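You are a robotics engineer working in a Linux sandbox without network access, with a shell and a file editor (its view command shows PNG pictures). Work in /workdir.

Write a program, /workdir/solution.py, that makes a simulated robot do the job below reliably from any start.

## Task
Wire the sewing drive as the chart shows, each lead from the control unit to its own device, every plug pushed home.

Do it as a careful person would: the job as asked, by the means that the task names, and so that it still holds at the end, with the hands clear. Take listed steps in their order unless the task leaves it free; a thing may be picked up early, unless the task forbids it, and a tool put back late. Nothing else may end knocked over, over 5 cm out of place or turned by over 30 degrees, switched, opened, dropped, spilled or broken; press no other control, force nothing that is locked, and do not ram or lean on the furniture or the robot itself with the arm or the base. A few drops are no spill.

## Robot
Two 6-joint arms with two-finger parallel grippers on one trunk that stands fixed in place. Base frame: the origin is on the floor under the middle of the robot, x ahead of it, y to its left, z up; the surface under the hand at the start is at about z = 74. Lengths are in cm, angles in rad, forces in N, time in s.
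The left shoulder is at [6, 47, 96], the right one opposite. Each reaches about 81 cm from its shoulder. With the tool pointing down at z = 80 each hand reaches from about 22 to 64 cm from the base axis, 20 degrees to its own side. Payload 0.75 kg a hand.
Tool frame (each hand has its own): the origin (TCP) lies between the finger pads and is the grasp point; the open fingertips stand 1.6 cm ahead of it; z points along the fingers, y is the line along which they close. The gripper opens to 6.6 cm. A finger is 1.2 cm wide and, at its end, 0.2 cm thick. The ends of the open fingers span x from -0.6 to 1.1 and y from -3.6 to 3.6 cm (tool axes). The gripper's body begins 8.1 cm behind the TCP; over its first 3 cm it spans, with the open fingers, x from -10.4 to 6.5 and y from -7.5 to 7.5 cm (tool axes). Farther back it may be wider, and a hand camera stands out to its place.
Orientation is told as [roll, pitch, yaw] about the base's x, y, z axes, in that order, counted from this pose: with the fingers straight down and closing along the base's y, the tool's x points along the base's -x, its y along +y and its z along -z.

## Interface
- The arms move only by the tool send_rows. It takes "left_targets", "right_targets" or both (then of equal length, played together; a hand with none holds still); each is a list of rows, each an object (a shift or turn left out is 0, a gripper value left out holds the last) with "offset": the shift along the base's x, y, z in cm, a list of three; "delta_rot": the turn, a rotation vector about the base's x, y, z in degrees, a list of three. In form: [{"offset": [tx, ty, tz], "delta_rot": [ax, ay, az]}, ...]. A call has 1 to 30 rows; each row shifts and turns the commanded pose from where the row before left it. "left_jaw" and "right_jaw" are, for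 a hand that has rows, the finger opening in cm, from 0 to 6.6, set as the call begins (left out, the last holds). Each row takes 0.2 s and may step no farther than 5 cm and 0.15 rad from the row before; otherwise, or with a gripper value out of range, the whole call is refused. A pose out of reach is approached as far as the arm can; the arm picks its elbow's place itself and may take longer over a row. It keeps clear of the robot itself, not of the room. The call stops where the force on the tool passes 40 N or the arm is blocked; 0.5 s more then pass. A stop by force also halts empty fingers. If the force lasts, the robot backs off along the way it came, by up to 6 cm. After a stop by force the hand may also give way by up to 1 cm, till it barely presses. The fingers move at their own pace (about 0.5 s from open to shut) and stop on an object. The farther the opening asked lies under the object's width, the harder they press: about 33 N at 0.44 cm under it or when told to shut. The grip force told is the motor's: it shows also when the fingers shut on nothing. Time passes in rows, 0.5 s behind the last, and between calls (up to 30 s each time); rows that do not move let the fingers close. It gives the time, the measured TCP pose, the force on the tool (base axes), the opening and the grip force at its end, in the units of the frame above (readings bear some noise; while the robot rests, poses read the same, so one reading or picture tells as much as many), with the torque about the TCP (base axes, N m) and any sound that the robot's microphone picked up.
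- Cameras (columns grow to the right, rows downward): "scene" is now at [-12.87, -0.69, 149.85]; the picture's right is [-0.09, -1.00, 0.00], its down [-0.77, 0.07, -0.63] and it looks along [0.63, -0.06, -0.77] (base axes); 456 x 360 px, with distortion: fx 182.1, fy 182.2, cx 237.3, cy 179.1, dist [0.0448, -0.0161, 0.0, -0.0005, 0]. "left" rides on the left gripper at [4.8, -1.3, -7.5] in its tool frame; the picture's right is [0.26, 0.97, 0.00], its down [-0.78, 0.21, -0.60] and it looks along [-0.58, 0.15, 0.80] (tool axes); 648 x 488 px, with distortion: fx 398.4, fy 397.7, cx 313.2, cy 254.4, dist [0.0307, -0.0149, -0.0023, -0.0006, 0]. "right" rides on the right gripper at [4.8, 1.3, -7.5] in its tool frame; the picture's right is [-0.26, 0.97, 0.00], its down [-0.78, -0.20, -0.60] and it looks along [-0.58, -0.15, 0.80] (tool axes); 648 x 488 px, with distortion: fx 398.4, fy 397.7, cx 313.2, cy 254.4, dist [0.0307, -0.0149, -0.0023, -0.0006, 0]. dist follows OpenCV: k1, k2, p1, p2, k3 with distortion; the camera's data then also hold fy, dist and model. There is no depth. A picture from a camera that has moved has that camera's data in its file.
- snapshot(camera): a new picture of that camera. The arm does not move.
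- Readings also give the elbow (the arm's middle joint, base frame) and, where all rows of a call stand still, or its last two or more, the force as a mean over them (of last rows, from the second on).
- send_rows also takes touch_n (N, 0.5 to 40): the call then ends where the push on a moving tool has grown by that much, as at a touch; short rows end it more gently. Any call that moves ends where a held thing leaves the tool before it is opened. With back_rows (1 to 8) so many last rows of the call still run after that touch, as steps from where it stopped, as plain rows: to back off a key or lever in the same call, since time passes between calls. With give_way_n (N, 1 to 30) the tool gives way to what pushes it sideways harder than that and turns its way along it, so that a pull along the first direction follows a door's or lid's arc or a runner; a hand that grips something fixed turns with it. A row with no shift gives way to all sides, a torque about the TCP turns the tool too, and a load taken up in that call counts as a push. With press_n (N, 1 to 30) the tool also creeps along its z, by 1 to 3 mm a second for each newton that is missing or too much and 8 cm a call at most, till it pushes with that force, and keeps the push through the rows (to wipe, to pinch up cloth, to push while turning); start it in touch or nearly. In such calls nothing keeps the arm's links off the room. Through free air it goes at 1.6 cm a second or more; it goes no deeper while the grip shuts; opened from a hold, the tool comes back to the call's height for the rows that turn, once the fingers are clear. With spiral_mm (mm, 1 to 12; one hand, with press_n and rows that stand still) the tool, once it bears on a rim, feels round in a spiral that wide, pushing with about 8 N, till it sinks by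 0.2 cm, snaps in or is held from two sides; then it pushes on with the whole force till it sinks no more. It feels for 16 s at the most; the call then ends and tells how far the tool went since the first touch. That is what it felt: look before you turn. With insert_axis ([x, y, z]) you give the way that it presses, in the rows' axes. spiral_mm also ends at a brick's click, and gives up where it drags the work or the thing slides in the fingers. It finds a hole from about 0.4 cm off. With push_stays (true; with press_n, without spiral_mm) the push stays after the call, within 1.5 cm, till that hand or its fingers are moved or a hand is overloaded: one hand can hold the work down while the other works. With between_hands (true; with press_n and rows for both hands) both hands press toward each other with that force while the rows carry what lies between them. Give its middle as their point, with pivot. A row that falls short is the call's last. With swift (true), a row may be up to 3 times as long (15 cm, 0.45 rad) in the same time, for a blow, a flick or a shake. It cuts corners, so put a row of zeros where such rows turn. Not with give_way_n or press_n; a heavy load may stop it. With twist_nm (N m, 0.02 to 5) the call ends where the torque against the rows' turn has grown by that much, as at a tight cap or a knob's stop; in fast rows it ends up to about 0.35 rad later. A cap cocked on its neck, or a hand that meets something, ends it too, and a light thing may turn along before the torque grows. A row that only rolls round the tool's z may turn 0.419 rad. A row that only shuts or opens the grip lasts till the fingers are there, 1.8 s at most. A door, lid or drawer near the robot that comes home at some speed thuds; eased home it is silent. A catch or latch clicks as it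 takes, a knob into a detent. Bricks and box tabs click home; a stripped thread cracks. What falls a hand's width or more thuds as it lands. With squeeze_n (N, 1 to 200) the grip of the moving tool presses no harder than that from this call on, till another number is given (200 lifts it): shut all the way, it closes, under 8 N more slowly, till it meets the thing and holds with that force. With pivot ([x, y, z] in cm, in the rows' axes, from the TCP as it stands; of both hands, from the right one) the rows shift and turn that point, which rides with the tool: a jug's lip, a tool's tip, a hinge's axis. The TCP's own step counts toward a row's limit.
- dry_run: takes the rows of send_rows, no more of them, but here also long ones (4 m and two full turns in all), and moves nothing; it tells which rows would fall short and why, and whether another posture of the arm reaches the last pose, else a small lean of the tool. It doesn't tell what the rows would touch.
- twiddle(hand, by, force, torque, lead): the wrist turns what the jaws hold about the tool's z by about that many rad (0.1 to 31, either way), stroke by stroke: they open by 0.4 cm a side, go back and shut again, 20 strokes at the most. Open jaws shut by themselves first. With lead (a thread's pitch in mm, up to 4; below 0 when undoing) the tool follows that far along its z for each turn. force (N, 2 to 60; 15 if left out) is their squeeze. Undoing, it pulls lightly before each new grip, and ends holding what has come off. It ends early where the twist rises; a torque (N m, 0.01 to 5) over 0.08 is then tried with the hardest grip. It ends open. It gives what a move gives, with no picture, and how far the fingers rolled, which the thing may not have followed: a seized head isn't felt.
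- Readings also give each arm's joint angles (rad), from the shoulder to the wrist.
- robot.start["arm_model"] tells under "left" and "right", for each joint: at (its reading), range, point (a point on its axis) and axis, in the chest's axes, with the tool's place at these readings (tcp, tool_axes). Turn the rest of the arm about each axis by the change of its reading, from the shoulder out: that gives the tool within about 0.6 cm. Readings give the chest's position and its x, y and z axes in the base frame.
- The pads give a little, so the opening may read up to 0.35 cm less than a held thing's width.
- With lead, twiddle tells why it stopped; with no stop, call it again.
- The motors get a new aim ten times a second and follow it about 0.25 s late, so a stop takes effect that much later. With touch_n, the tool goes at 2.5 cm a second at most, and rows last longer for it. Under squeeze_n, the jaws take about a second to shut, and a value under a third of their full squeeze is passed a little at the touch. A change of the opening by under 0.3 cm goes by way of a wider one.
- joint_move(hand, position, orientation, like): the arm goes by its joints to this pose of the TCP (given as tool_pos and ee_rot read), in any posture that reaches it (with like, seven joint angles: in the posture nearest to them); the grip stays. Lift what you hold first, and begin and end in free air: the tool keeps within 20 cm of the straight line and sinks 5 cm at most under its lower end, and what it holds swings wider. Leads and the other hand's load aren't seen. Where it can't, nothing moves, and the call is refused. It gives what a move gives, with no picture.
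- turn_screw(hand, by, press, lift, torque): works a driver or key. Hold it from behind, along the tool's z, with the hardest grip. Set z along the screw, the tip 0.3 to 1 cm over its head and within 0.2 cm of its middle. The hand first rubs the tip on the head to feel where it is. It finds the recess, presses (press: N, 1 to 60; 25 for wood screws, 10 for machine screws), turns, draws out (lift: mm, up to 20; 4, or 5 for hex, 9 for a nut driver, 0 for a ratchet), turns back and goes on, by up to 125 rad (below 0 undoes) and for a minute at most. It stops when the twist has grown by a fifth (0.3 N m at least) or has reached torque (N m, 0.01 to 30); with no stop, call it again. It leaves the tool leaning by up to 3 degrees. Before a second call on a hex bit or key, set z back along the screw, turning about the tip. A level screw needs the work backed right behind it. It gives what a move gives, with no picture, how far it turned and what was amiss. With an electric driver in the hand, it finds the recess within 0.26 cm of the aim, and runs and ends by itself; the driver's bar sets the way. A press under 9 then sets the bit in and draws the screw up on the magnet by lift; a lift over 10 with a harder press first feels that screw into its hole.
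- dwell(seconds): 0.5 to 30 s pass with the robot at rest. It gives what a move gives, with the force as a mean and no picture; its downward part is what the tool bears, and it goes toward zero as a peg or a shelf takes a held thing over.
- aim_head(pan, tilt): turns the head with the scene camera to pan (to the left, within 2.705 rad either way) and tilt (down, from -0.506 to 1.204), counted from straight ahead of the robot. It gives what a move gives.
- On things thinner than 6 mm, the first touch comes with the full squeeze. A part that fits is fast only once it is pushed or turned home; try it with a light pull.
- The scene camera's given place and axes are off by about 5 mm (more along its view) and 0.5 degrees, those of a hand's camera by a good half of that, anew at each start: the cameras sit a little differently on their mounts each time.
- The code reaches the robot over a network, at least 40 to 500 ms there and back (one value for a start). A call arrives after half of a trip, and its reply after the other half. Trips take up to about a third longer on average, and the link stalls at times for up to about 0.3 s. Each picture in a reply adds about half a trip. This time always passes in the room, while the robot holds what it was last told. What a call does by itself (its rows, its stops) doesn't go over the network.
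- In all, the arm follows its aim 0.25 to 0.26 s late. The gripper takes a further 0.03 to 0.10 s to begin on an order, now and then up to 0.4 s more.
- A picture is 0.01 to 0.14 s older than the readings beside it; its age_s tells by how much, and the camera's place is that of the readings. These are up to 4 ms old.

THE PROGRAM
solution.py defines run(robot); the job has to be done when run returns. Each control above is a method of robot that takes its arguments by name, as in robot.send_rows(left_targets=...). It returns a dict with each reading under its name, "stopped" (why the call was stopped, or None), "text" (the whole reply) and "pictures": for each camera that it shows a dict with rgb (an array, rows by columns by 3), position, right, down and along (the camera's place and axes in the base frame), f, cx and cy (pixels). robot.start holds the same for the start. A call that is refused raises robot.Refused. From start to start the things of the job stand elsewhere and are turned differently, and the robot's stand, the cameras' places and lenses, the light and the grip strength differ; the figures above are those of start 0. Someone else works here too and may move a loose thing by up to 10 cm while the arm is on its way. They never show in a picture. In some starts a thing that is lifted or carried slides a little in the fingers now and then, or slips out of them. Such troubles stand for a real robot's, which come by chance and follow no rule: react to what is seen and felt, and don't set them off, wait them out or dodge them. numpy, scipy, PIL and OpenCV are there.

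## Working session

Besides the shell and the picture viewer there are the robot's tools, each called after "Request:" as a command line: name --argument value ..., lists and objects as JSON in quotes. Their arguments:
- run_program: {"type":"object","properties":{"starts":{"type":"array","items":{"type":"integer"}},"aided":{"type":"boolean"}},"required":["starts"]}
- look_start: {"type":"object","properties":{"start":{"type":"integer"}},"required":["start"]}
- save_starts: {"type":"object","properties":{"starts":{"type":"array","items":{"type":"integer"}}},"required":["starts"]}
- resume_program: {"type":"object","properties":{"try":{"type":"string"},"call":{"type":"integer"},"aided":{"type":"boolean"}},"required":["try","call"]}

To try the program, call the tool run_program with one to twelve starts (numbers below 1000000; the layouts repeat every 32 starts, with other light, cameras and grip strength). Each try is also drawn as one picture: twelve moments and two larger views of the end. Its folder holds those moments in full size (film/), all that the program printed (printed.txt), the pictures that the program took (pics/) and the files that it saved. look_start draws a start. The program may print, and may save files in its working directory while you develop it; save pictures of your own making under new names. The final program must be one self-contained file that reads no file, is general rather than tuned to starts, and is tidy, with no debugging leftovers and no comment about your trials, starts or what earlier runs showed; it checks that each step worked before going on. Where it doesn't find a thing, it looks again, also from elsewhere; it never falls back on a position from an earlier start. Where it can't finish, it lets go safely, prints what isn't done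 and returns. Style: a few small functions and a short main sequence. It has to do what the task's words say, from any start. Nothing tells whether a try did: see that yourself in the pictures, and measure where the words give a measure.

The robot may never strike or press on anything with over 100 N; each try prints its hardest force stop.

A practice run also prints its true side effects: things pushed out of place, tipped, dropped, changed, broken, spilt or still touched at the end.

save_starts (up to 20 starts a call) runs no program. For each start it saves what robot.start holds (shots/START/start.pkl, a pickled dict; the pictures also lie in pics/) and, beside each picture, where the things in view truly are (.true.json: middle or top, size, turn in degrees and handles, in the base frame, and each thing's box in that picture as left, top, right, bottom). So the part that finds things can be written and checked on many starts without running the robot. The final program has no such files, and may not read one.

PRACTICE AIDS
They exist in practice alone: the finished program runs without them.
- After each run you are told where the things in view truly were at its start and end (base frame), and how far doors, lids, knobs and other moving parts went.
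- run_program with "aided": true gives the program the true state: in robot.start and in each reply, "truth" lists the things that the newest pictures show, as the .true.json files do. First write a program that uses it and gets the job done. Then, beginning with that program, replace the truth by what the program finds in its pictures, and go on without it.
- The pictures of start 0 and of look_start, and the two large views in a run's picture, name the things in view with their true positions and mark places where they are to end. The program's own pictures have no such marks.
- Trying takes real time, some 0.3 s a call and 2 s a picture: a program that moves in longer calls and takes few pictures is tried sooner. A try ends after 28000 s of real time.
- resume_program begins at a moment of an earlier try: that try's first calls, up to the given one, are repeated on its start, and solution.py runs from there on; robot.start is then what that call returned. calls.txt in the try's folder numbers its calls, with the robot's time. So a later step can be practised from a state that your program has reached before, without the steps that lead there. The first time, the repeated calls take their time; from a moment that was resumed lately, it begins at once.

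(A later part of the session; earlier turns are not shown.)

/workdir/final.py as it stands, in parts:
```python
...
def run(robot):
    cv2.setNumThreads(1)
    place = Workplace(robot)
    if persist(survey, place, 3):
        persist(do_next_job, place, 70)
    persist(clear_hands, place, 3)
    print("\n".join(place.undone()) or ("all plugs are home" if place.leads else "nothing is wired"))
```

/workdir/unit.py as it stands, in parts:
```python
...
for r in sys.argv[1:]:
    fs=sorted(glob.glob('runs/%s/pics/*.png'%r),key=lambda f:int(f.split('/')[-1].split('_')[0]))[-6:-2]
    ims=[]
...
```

View /workdir/v/a.png

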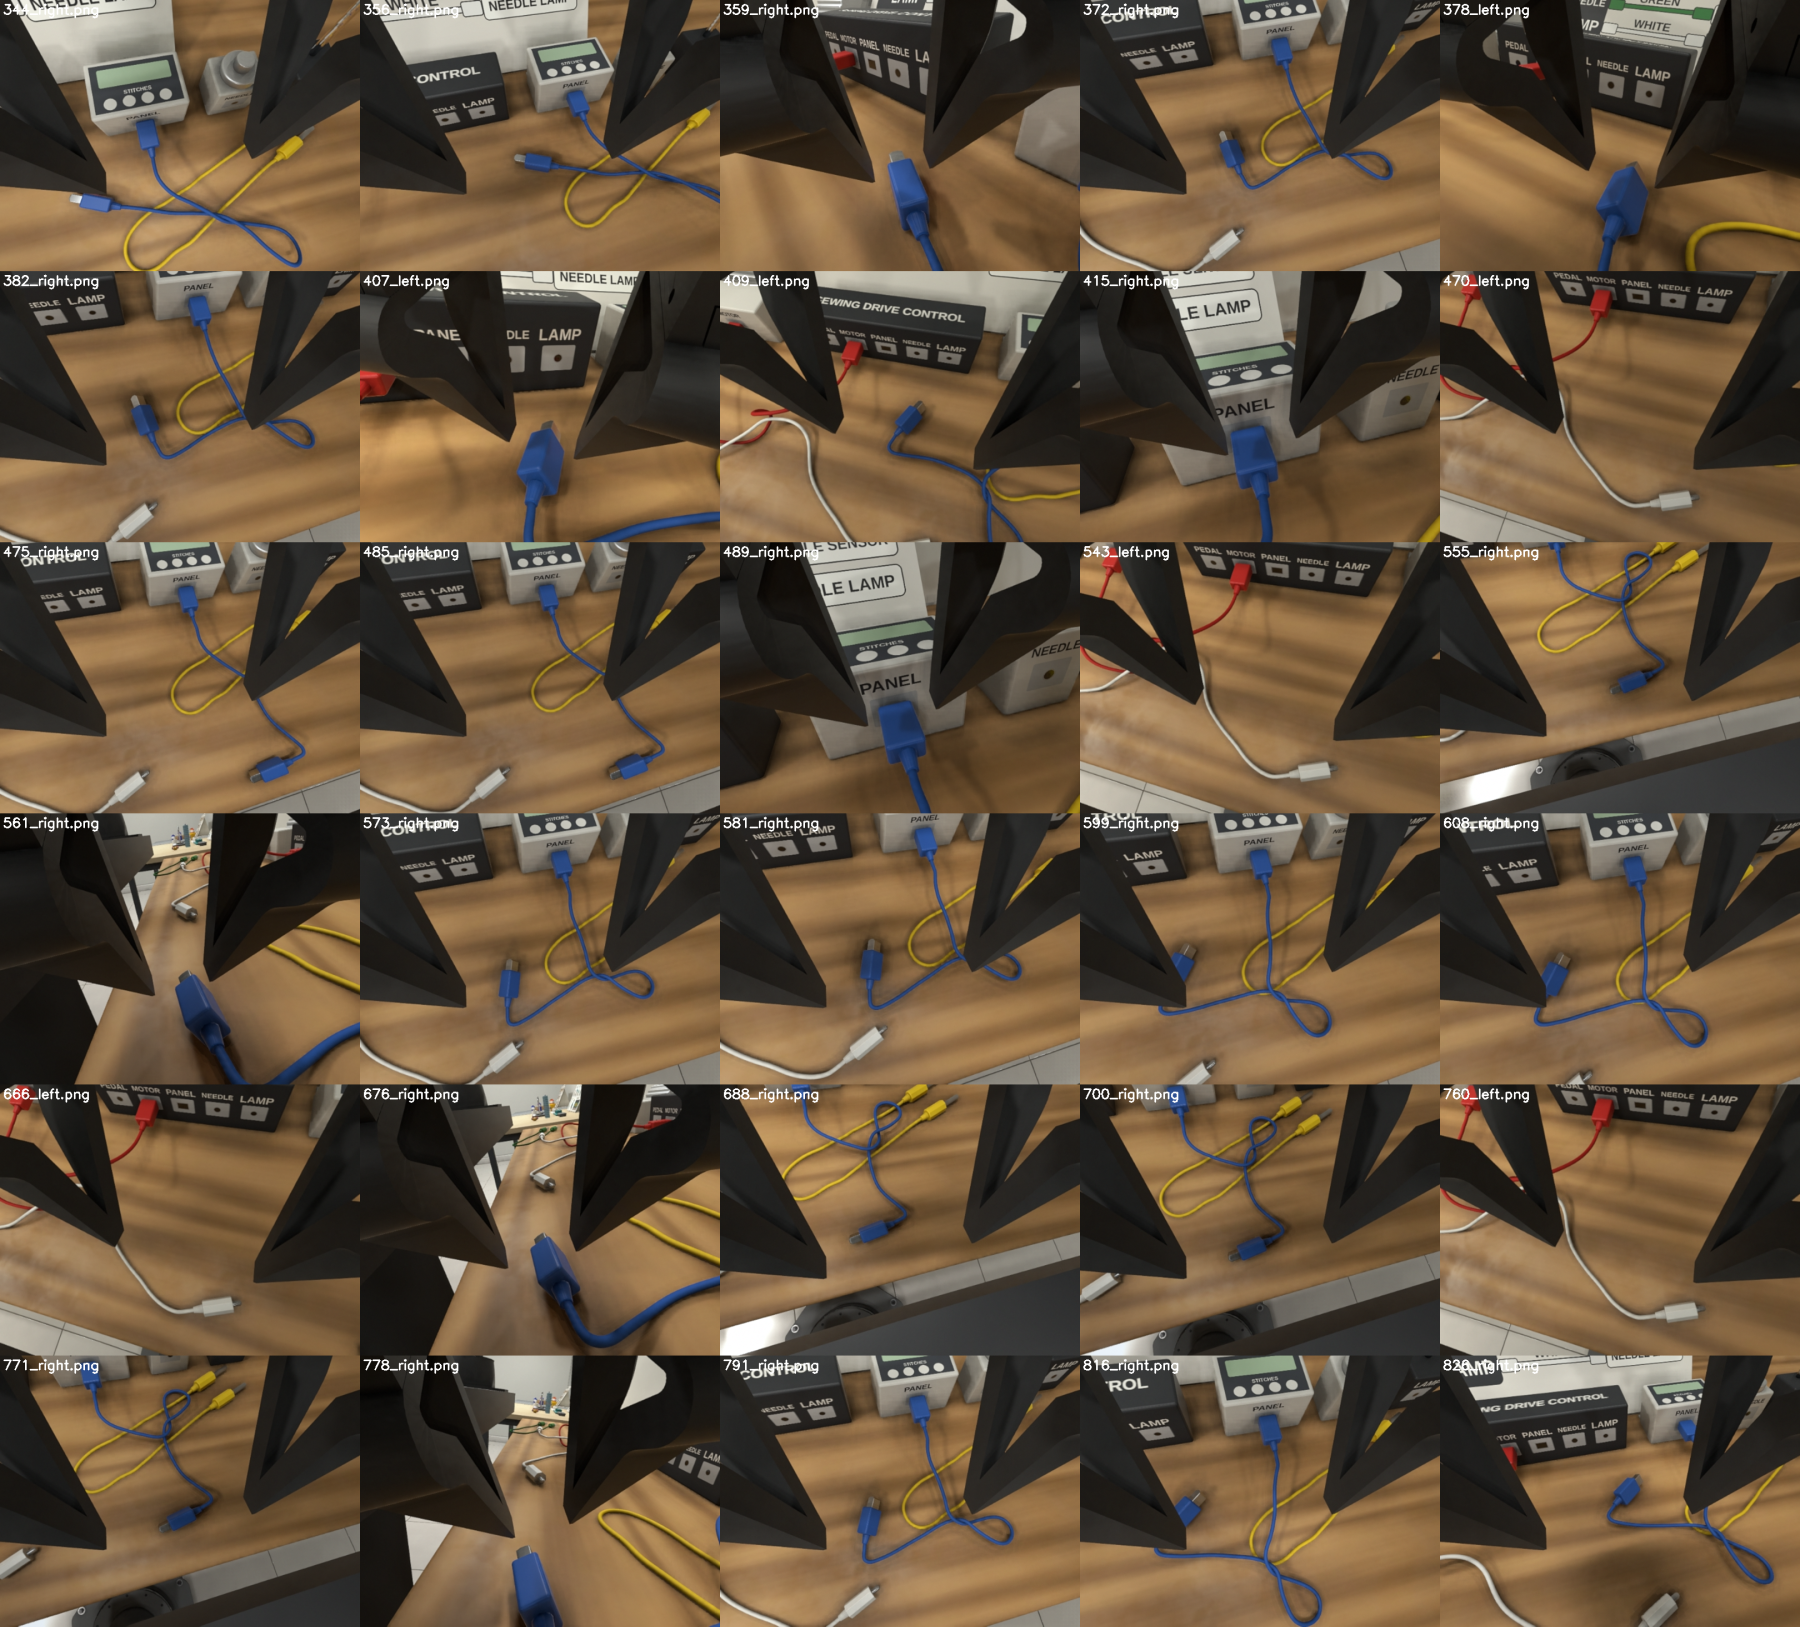

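Request:
run_program --starts '[384,385,386,387,388,389,390,391,392,396,399,415]'

```text
start 384: the program ran to its end; ended at 1265 s after 645 calls; force stops 0; side effects: none; picture: runs/048_start384/film.png
truly, at the start (base frame, cm): yellow lead middle [39.9, -23.2, 74.3]; yellow plug middle [36.1, -36.6, 74.7], turned 172.0 degrees; yellow plug middle [39.9, -37.1, 74.7], turned 172.0 degrees; red lead middle [32.7, -40.9, 74.3]; red plug middle [25.5, -30.2, 74.7], turned 25.0 degrees; red plug middle [28.9, -28.6, 74.7], turned 25.0 degrees; blue lead middle [45.7, 16.1, 74.3]; blue plug middle [42.0, 4.8, 74.7], turned 147.0 degrees; blue plug middle [45.2, 2.7, 74.7], turned 147.0 degrees; green lead middle [32.2, 25.0, 74.3]; green plug middle [28.0, 38.3, 74.7], turned 10.0 degrees; green plug middle [31.8, 39.0, 74.7], turned 10.0 degrees; white lead middle [31.1, -18.2, 74.3]; white plug middle [37.5, -7.0, 74.7], turned -38.0 degrees; white plug middle [40.5, -9.3, 74.7], turned -38.0 degrees; wiring chart middle [64.9, -11.5, 87.3], turned -90.0 degrees
truly, at the end (base frame, cm): yellow lead middle [39.2, 15.9, 75.2]; yellow plug middle [46.9, 1.4, 77.2], turned -90.0 degrees; yellow plug middle [46.9, 30.0, 77.2], turned -89.0 degrees; red lead middle [35.1, 5.0, 75.9]; red plug middle [45.9, -2.8, 77.2], turned -90.0 degrees; red plug middle [45.8, 15.5, 77.2], turned 90.0 degrees; blue lead middle [39.1, -20.9, 76.1]; blue plug middle [46.1, -7.0, 77.2], turned 91.0 degrees; green lead middle [35.1, -25.4, 76.1]; green plug middle [47.0, -37.5, 77.2], turned 90.0 degrees; green plug middle [46.8, -11.2, 77.2], turned 91.0 degrees; white lead middle [37.0, -31.0, 75.8]; white plug middle [45.8, -46.5, 77.2], turned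 -90.0 degrees; white plug middle [45.9, -15.5, 77.2], turned -3.0 degrees
the red plug has slipped out of the fingers
the red plug has slipped out of the fingers
all plugs are home

start 385: the program ran to its end; ended at 1410 s after 683 calls; force stops 0; side effects: none; picture: runs/048_start385/film.png
truly, at the start (base frame, cm): yellow lead middle [38.9, -20.2, 74.4]; yellow plug middle [41.8, -33.2, 74.7], turned -157.0 degrees; yellow plug middle [45.5, -33.0, 74.7], turned -156.0 degrees; red lead middle [32.6, -17.7, 74.3]; red plug middle [30.8, -5.4, 74.7], turned -17.0 degrees; red plug middle [36.5, -4.7, 74.7], turned 4.0 degrees; blue lead middle [37.3, 30.2, 74.4]; blue plug middle [34.6, 17.3, 74.7], turned 171.0 degrees; blue plug middle [37.5, 17.2, 74.7], turned 174.0 degrees; green lead middle [34.8, 33.6, 74.3]; green plug middle [37.2, 47.5, 74.7], turned -17.0 degrees; green plug middle [40.7, 46.0, 74.8], turned -16.0 degrees; white lead middle [28.8, -5.9, 74.3]; white plug middle [32.0, 4.8, 74.7], turned 2.0 degrees; white plug middle [35.8, 5.0, 74.7], turned 2.0 degrees; wiring chart middle [64.9, -1.5, 87.3], turned -90.0 degrees
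truly, at the end (base frame, cm): yellow lead middle [35.6, 24.4, 76.6]; yellow plug middle [46.9, 11.4, 77.2], turned -90.0 degrees; yellow plug middle [46.9, 40.0, 77.2], turned -89.0 degrees; red lead middle [37.0, 17.1, 75.4]; red plug middle [45.9, 7.2, 77.2], turned -91.0 degrees; red plug middle [45.9, 25.5, 77.2], turned -90.0 degrees; blue lead middle [34.1, -6.6, 75.5]; green lead middle [35.3, -14.2, 75.5]; white lead middle [36.7, -20.1, 76.3]; white plug middle [45.9, -36.5, 77.2], turned -90.0 degrees
all plugs are home

start 386: the program ran to its end; ended at 1865 s after 975 calls; force stops 0; side effects: none; picture: runs/048_start386/film.png
truly, at the start (base frame, cm): yellow lead middle [45.8, -22.0, 74.3]; yellow plug middle [42.6, -35.6, 74.7], turned 175.0 degrees; yellow plug middle [46.4, -36.0, 74.7], turned 175.0 degrees; red lead middle [45.3, -17.8, 74.5]; red plug middle [41.8, -6.1, 74.7], turned 23.0 degrees; red plug middle [45.3, -4.6, 74.7], turned 23.0 degrees; blue lead middle [40.3, 29.5, 74.3]; blue plug middle [43.5, 16.7, 74.7], turned -158.0 degrees; blue plug middle [47.0, 18.2, 74.7], turned -158.0 degrees; green lead middle [27.8, 29.7, 74.3]; green plug middle [30.4, 43.4, 74.7], turned -18.0 degrees; green plug middle [34.0, 42.2, 74.7], turned -18.0 degrees; white lead middle [35.7, -2.1, 74.3]; white plug middle [31.1, 10.0, 74.7], turned 13.0 degrees; white plug middle [34.8, 10.8, 74.7], turned 13.0 degrees; wiring chart middle [69.9, -1.5, 87.3], turned -90.0 degrees
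truly, at the end (base frame, cm): yellow lead middle [40.8, 26.1, 76.5]; yellow plug middle [51.8, 40.0, 77.2], turned 90.0 degrees; red lead middle [46.7, 18.1, 75.2]; red plug middle [50.8, 25.5, 77.2], turned -91.0 degrees; blue lead middle [42.2, -9.1, 77.2]; blue plug middle [51.0, -17.0, 77.2], turned 90.0 degrees; green lead middle [41.1, -14.5, 76.8]; white lead middle [41.4, -19.8, 75.6]; white plug middle [51.0, -36.4, 77.3], turned 89.0 degrees
all plugs are home

start 387: the program ran to its end; ended at 1293 s after 740 calls; force stops 0; side effects: none; picture: runs/048_start387/film.png
truly, at the start (base frame, cm): yellow lead middle [48.4, -23.1, 74.3]; yellow plug middle [46.0, -36.6, 74.7], turned 172.0 degrees; yellow plug middle [49.7, -37.1, 74.7], turned 172.0 degrees; red lead middle [32.1, -34.4, 74.3]; red plug middle [28.6, -21.9, 74.7], turned 7.0 degrees; red plug middle [32.4, -21.4, 74.7], turned 7.0 degrees; blue lead middle [47.3, 29.6, 74.3]; blue plug middle [41.0, 18.0, 74.7], turned 160.0 degrees; blue plug middle [44.6, 16.7, 74.7], turned 160.0 degrees; green lead middle [38.7, 26.7, 74.3]; green plug middle [36.2, 39.8, 74.7], turned 15.0 degrees; green plug middle [39.9, 40.8, 74.7], turned 15.0 degrees; white lead middle [36.2, -6.9, 74.3]; white plug middle [28.8, 3.7, 74.7], turned 26.0 degrees; white plug middle [32.2, 5.4, 74.7], turned 26.0 degrees
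truly, at the end (base frame, cm): yellow lead middle [40.8, 20.4, 75.3]; yellow plug middle [51.8, 6.4, 77.2], turned 90.0 degrees; yellow plug middle [52.0, 35.0, 77.2], turned -90.0 degrees; red lead middle [40.7, 11.5, 75.1]; red plug middle [50.8, 2.3, 77.2], turned -92.0 degrees; red plug middle [50.9, 20.5, 77.2], turned -89.0 degrees; blue lead middle [41.6, -11.4, 76.3]; blue plug middle [50.9, -21.9, 77.2], turned -93.0 degrees; blue plug middle [51.1, -2.0, 77.2], turned -90.0 degrees; green lead middle [42.0, -19.3, 76.7]; green plug middle [51.9, -32.5, 77.2], turned -90.0 degrees; green plug middle [51.9, -6.2, 77.2], turned 90.0 degrees; white lead middle [41.3, -25.2, 77.3]; white plug middle [50.9, -10.4, 77.2], turned -91.0 degrees; white plug middle [51.0, -41.5, 77.2], turned -89.0 degrees
the fingers did not close squarely on the blue plug alone
the green plug is not seen between the fingers as it should be
all plugs are home

start 388: the program ran to its end; ended at 1425 s after 708 calls; force stops 0; side effects: none; picture: runs/048_start388/film.png
truly, at the start (base frame, cm): yellow lead middle [41.6, -21.4, 74.3]; yellow plug middle [45.1, -35.4, 74.7], turned -158.0 degrees; yellow plug middle [48.7, -32.9, 74.7], turned -163.0 degrees; red lead middle [41.3, -14.3, 74.5]; red plug middle [41.8, -1.6, 74.7], turned -7.0 degrees; red plug middle [45.5, -1.9, 74.7], turned -11.0 degrees; blue lead middle [37.2, 40.4, 74.3]; blue plug middle [39.4, 27.5, 74.7], turned -162.0 degrees; blue plug middle [43.0, 28.6, 74.7], turned -162.0 degrees; green lead middle [47.4, 43.5, 74.3]; green plug middle [42.6, 56.6, 74.7], turned 13.0 degrees; green plug middle [46.3, 57.4, 74.7], turned 13.0 degrees; white lead middle [27.9, -3.6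, 74.2]; white plug middle [32.9, 8.3, 74.7], turned -31.0 degrees; white plug middle [36.1, 6.4, 74.7], turned -31.0 degrees; wiring chart middle [69.9, 3.5, 87.3], turned -90.0 degrees
truly, at the end (base frame, cm): yellow lead middle [41.0, 29.2, 75.3]; yellow plug middle [51.9, 16.4, 77.2], turned -91.0 degrees; yellow plug middle [51.9, 45.0, 77.2], turned -90.0 degrees; red lead middle [38.9, 22.0, 75.3]; red plug middle [50.9, 30.5, 77.2], turned -90.0 degrees; red plug middle [50.8, 12.4, 77.2], turned -96.0 degrees; blue lead middle [42.6, -3.6, 75.9]; blue plug middle [51.1, -12.0, 77.2], turned -91.0 degrees; blue plug middle [51.1, 8.0, 77.2], turned -90.0 degrees; green lead middle [40.2, -9.3, 75.4]; green plug middle [52.0, 3.8, 77.2], turned -90.0 degrees; green plug middle [52.0, -22.5, 77.2], turned -91.0 degrees; white lead middle [41.3, -15.8, 75.2]; white plug middle [50.9, -0.4, 77.2], turned -89.0 degrees; white plug middle [50.8, -31.5, 77.2], turned -91.0 degrees
all plugs are home

start 389: the program ran to its end; ended at 1294 s after 696 calls; force stops 0; side effects: none; picture: runs/048_start389/film.png
truly, at the start (base frame, cm): yellow lead middle [42.6, -25.7, 74.3]; yellow plug middle [40.6, -39.5, 74.7], turned 179.0 degrees; yellow plug middle [44.4, -39.5, 74.7], turned 179.0 degrees; red lead middle [37.0, -22.9, 74.3]; red plug middle [38.0, -10.1, 74.7], turned -13.0 degrees; red plug middle [41.7, -10.9, 74.7], turned -16.0 degrees; blue lead middle [42.2, 19.9, 74.3]; blue plug middle [45.8, 7.3, 74.7], turned -156.0 degrees; blue plug middle [49.3, 8.8, 74.7], turned -156.0 degrees; green lead middle [43.9, 32.4, 74.3]; green plug middle [38.4, 45.2, 74.7], turned 16.0 degrees; green plug middle [42.0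, 46.2, 74.7], turned 15.0 degrees; white lead middle [33.3, -12.8, 74.3]; white plug middle [30.2, -1.0, 74.7], turned 22.0 degrees; white plug middle [33.7, 0.4, 74.7], turned 22.0 degrees; wiring chart middle [69.9, -6.5, 87.3], turned -90.0 degrees
truly, at the end (base frame, cm): yellow lead middle [41.2, 20.5, 75.9]; yellow plug middle [51.9, 35.0, 77.2], turned -90.0 degrees; yellow plug middle [51.9, 6.4, 77.2], turned -90.0 degrees; red lead middle [41.2, 14.0, 77.4]; red plug middle [50.9, 2.2, 77.2], turned -90.0 degrees; red plug middle [50.8, 20.5, 77.2], turned 90.0 degrees; blue lead middle [41.3, -15.9, 77.0]; blue plug middle [51.1, -21.9, 77.2], turned -91.0 degrees; blue plug middle [51.1, -2.1, 77.2], turned 92.0 degrees; green lead middle [40.0, -19.1, 76.8]; green plug middle [51.9, -32.5, 77.2], turned -89.0 degrees; green plug middle [52.0, -6.2, 77.2], turned 90.0 degrees; white lead middle [41.0, -25.5, 76.5]; white plug middle [50.9, -41.4, 77.2], turned 88.0 degrees; white plug middle [50.9, -10.4, 77.2], turned -89.0 degrees
the white plug is no longer where it was seen
all plugs are home

start 390: the program ran to its end; ended at 1486 s after 832 calls; force stops 1, the hardest at 40 N; side effects: none; picture: runs/048_start390/film.png
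truly, at the start (base frame, cm): yellow lead middle [47.8, -17.7, 74.4]; yellow plug middle [44.4, -31.0, 74.7], turned 177.0 degrees; yellow plug middle [48.1, -31.7, 74.7], turned 178.0 degrees; red lead middle [33.8, -40.5, 74.3]; red plug middle [32.3, -27.7, 74.7], turned -1.0 degrees; red plug middle [36.1, -27.8, 74.7], turned -2.0 degrees; blue lead middle [41.5, 30.8, 74.3]; blue plug middle [39.9, 17.8, 74.7], turned -179.0 degrees; blue plug middle [43.7, 17.8, 74.7], turned -179.0 degrees; green lead middle [26.9, 12.1, 74.2]; green plug middle [28.7, 25.9, 74.7], turned -15.0 degrees; green plug middle [32.4, 24.9, 74.7], turned -15.0 degrees; white lead middle [43.5, -14.3, 74.3]; white plug middle [38.7, -2.0, 74.7], turned 13.0 degrees; white plug middle [42.2, -1.6, 74.7], turned 13.0 degrees; wiring chart middle [69.9, -6.5, 87.3], turned -90.0 degrees
truly, at the end (base frame, cm): yellow lead middle [40.9, 20.8, 75.4]; yellow plug middle [52.0, 35.0, 77.2], turned -89.0 degrees; red lead middle [39.3, 9.6, 75.0]; red plug middle [50.8, 20.4, 77.1], turned -88.0 degrees; blue lead middle [40.5, -11.9, 76.5]; green lead middle [40.8, -19.7, 76.8]; white lead middle [42.2, -25.2, 76.6]; white plug middle [51.0, -41.5, 77.2], turned 91.0 degrees
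the red plug has slipped out of the fingers
the yellow plug is not seen between the fingers as it should be
all plugs are home

start 391: the program ran to its end; ended at 1060 s after 618 calls; force stops 0; side effects: none; picture: runs/048_start391/film.png
truly, at the start (base frame, cm): yellow lead middle [33.3, -14.6, 74.3]; yellow plug middle [40.5, -26.7, 74.7], turned -142.0 degrees; yellow plug middle [43.3, -24.2, 74.7], turned -142.0 degrees; red lead middle [31.9, -26.5, 74.3]; red plug middle [24.3, -16.1, 74.7], turned 28.0 degrees; red plug middle [27.6, -14.3, 74.7], turned 28.0 degrees; blue lead middle [38.1, 35.9, 74.4]; blue plug middle [39.9, 25.5, 74.7], turned -155.0 degrees; blue plug middle [43.3, 27.1, 74.7], turned -155.0 degrees; green lead middle [33.4, 32.5, 74.3]; green plug middle [32.7, 46.4, 74.7], turned -5.0 degrees; green plug middle [36.5, 46.1, 74.7], turned -5.0 degrees; white lead middle [33.3, -4.4, 74.4]; white plug middle [30.4, 8.1, 74.7], turned 9.0 degrees; white plug middle [33.7, 8.6, 74.7], turned 5.0 degrees; wiring chart middle [64.1, -4.6, 87.3], turned -88.0 degrees
truly, at the end (base frame, cm): yellow lead middle [37.5, 25.9, 76.1]; yellow plug middle [46.9, 40.0, 77.2], turned -89.0 degrees; yellow plug middle [47.0, 11.4, 77.2], turned -90.0 degrees; red lead middle [35.5, 16.9, 75.5]; red plug middle [45.9, 7.3, 77.2], turned -92.0 degrees; red plug middle [45.9, 25.5, 77.2], turned -89.0 degrees; blue lead middle [38.8, -5.4, 75.7]; blue plug middle [46.1, 3.0, 77.2], turned -89.0 degrees; blue plug middle [46.1, -16.9, 77.2], turned -93.0 degrees; green lead middle [39.6, -14.2, 75.5]; green plug middle [46.9, -1.2, 77.2], turned -90.0 degrees; green plug middle [46.9, -27.5, 77.2], turned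 89.0 degrees; white lead middle [39.7, -21.1, 75.3]; white plug middle [46.0, -36.4, 77.2], turned -91.0 degrees; white plug middle [45.9, -5.4, 77.2], turned -89.0 degrees
all plugs are home

start 392: the program ran to its end; ended at 1635 s after 828 calls; force stops 0; side effects: none; picture: runs/048_start392/film.png
truly, at the start (base frame, cm): yellow lead middle [41.8, -12.0, 74.8]; yellow plug middle [43.5, -20.6, 74.7], turned -146.0 degrees; yellow plug middle [46.6, -18.5, 74.7], turned -146.0 degrees; red lead middle [38.7, -19.1, 74.3]; red plug middle [38.3, -6.2, 74.7], turned -7.0 degrees; red plug middle [42.0, -6.5, 74.7], turned -6.0 degrees; blue lead middle [48.0, 28.8, 74.3]; blue plug middle [46.1, 14.9, 74.7], turned 180.0 degrees; blue plug middle [50.3, 17.0, 74.7], turned 171.0 degrees; green lead middle [45.7, 37.2, 74.5]; green plug middle [39.0, 47.7, 74.7], turned 10.0 degrees; green plug middle [42.1, 52.0, 74.7], turned 20.0 degrees; white lead middle [33.9, 4.1, 74.3]; white plug middle [28.7, 15.9, 74.7], turned 16.0 degrees; white plug middle [32.3, 17.0, 74.7], turned 16.0 degrees; wiring chart middle [69.9, -1.5, 87.3], turned -90.0 degrees
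truly, at the end (base frame, cm): yellow lead middle [43.0, 24.1, 75.4]; yellow plug middle [51.9, 40.0, 77.2], turned -90.0 degrees; yellow plug middle [51.9, 11.4, 77.2], turned -94.0 degrees; red lead middle [40.2, 15.4, 75.6]; red plug middle [50.9, 25.4, 77.1], turned -89.0 degrees; red plug middle [50.9, 7.3, 77.2], turned 88.0 degrees; blue lead middle [41.5, -8.4, 77.0]; blue plug middle [51.0, 3.0, 77.2], turned -90.0 degrees; blue plug middle [51.1, -17.0, 77.1], turned -90.0 degrees; green lead middle [41.0, -14.1, 76.0]; green plug middle [51.9, -1.2, 77.2], turned 90.0 degrees; green plug middle [52.0, -27.5, 77.2], turned 90.0 degrees; white lead middle [41.4, -21.1, 75.3]; white plug middle [51.0, -5.4, 77.2], turned -89.0 degrees; white plug middle [50.8, -36.5, 77.2], turned -91.0 degrees
all plugs are home

start 396: the program ran to its end; ended at 1308 s after 729 calls; force stops 2, the hardest at 40 N; side effects: none; picture: runs/048_start396/film.png
truly, at the start (base frame, cm): yellow lead middle [35.7, -23.6, 74.3]; yellow plug middle [39.1, -37.2, 74.7], turned -158.0 degrees; yellow plug middle [42.6, -35.8, 74.7], turned -158.0 degrees; red lead middle [31.0, -34.1, 74.3]; blue lead middle [36.6, 29.8, 74.3]; blue plug middle [40.7, 17.4, 74.7], turned -153.0 degrees; blue plug middle [44.1, 19.1, 74.7], turned -153.0 degrees; green lead middle [34.4, 16.1, 74.3]; green plug middle [32.5, 29.9, 74.7], turned 0.0 degrees; green plug middle [36.3, 29.9, 74.7], turned 0.0 degrees; white plug middle [31.7, -5.0, 74.7], turned -26.0 degrees; white plug middle [35.1, -6.7, 74.7], turned -26.0 degrees; wiring chart middle [64.9, -6.5, 87.3], turned -90.0 degrees
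truly, at the end (base frame, cm): yellow lead middle [37.9, 18.3, 75.6]; yellow plug middle [47.0, 35.0, 77.2], turned 91.0 degrees; yellow plug middle [47.0, 6.4, 77.2], turned 90.0 degrees; red lead middle [35.6, 11.6, 75.4]; red plug middle [45.8, 2.2, 77.2], turned -91.0 degrees; red plug middle [45.9, 20.5, 77.2], turned -90.0 degrees; blue lead middle [34.4, -13.1, 76.7]; blue plug middle [46.2, -22.0, 77.2], turned -90.0 degrees; blue plug middle [46.1, -2.0, 77.2], turned 92.0 degrees; green lead middle [38.1, -19.0, 76.2]; green plug middle [47.0, -6.2, 77.2], turned 90.0 degrees; green plug middle [46.9, -32.5, 77.2], turned 89.0 degrees; white lead middle [39.0, -26.0, 75.3]; white plug middle [45.9, -41.4, 77.2], turned -92.0 degrees; white plug middle [45.9, -10.4, 77.2], turned -90.0 degrees
the green plug does not come out of its socket
all plugs are home

start 399: the program ran to its end; ended at 1612 s after 771 calls; force stops 0; side effects: none; picture: runs/048_start399/film.png
truly, at the start (base frame, cm): yellow lead middle [36.5, -34.6, 74.3]; yellow plug middle [38.5, -48.4, 74.7], turned -163.0 degrees; yellow plug middle [42.1, -47.2, 74.7], turned -168.0 degrees; red lead middle [39.7, -34.6, 74.3]; red plug middle [39.1, -21.8, 74.7], turned -6.0 degrees; red plug middle [41.6, -21.8, 74.7], turned -1.0 degrees; blue lead middle [34.6, 11.7, 74.3]; blue plug middle [31.5, -1.3, 74.7], turned 156.0 degrees; green lead middle [35.8, 14.4, 74.5]; green plug middle [33.0, 28.6, 74.7], turned 1.0 degrees; green plug middle [39.8, 27.8, 74.7], turned -1.0 degrees; white lead middle [30.1, -20.4, 74.3]; white plug middle [33.1, -7.8, 74.7], turned -21.0 degrees; white plug middle [36.6, -9.1, 74.7], turned -22.0 degrees; wiring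 chart middle [64.9, -16.5, 87.3], turned -90.0 degrees
truly, at the end (base frame, cm): yellow lead middle [39.2, 10.9, 76.2]; yellow plug middle [47.0, -3.6, 77.2], turned -91.0 degrees; yellow plug middle [47.0, 25.0, 77.2], turned 90.0 degrees; red lead middle [35.5, 1.3, 75.8]; red plug middle [45.8, -7.7, 77.2], turned -91.0 degrees; red plug middle [45.9, 10.5, 77.2], turned -90.0 degrees; blue lead middle [38.4, -22.5, 75.8]; blue plug middle [46.0, -12.0, 77.2], turned -91.0 degrees; blue plug middle [46.0, -32.0, 77.2], turned 90.0 degrees; green lead middle [35.4, -30.1, 76.3]; green plug middle [46.9, -42.5, 77.2], turned 90.0 degrees; green plug middle [47.0, -16.2, 77.2], turned -92.0 degrees; white lead middle [38.2, -35.8, 75.3]; white plug middle [46.0, -51.5, 77.2], turned -91.0 degrees; white plug middle [45.9, -20.4, 77.2], turned -90.0 degrees
the right camera does not find the blue plug in the other hand
all plugs are home

start 415: the program ran to its end; ended at 1431 s after 662 calls; force stops 0; side effects: none; picture: runs/048_start415/film.png
truly, at the start (base frame, cm): yellow lead middle [36.4, -16.7, 74.4]; yellow plug middle [41.7, -29.5, 74.7], turned -151.0 degrees; yellow plug middle [45.0, -27.7, 74.7], turned -149.0 degrees; red lead middle [33.0, -13.0, 74.4]; red plug middle [39.7, -2.1, 74.7], turned -42.0 degrees; red plug middle [42.7, -4.5, 74.7], turned -40.0 degrees; blue lead middle [31.5, 39.2, 74.3]; blue plug middle [34.4, 26.4, 74.7], turned -162.0 degrees; blue plug middle [37.8, 27.6, 74.7], turned -160.0 degrees; green lead middle [24.6, 40.9, 74.4]; green plug middle [28.4, 53.9, 74.7], turned -28.0 degrees; green plug middle [31.9, 53.0, 74.7], turned -17.0 degrees; white lead middle [27.0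, 3.9, 74.3]; white plug middle [31.2, 16.2, 74.7], turned -27.0 degrees; white plug middle [34.6, 14.4, 74.7], turned -28.0 degrees; wiring chart middle [64.9, 3.5, 87.3], turned -90.0 degrees
truly, at the end (base frame, cm): yellow lead middle [35.7, 30.2, 75.6]; yellow plug middle [46.9, 16.4, 77.2], turned -89.0 degrees; yellow plug middle [46.9, 45.0, 77.2], turned -90.0 degrees; red lead middle [36.7, 23.6, 76.8]; red plug middle [45.9, 30.5, 77.2], turned -89.0 degrees; red plug middle [45.9, 12.2, 77.2], turned 90.0 degrees; blue lead middle [35.0, -3.3, 75.7]; blue plug middle [46.1, 8.0, 77.2], turned -90.0 degrees; blue plug middle [46.1, -12.0, 77.2], turned 90.0 degrees; green lead middle [35.1, -8.4, 75.5]; green plug middle [46.9, -22.5, 77.2], turned 90.0 degrees; green plug middle [46.9, 3.8, 77.2], turned -89.0 degrees; white lead middle [37.4, -15.9, 75.8]; white plug middle [45.9, -31.5, 77.2], turned -90.0 degrees; white plug middle [45.9, -0.4, 77.2], turned -90.0 degrees
all plugs are home
```

```bash
cd /workdir && cat > closing.py <<'E'
"""closing.py out run... : the last ten pictures of each run, two rows a run"""
import sys,glob,cv2,numpy as np
rows=[]
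for r in sys.argv[2:]:
    fs=sorted(glob.glob('runs/%s/pics/*.png'%r),key=lambda f:int(f.split('/')[-1].split('_')[0]))[-10:]
    ims=[]
    for f in fs:
        im=cv2.imread(f)[::-1,::-1][140:370,150:510].copy();cv2.putText(im,r[9:]+' '+f.split('/')[-1][:-4],(5,20),0,0.6,(0,255,255),2);ims.append(im)
    rows+=[np.hstack(ims[:5]),np.hstack(ims[5:])]
cv2.imwrite(sys.argv[1],np.vstack(rows))
E
python closing.py v/a.png 048_start384 048_start385 048_start386; python closing.py v/b.png 048_start390 048_start387 048_start388
```

```text
(no output)
```

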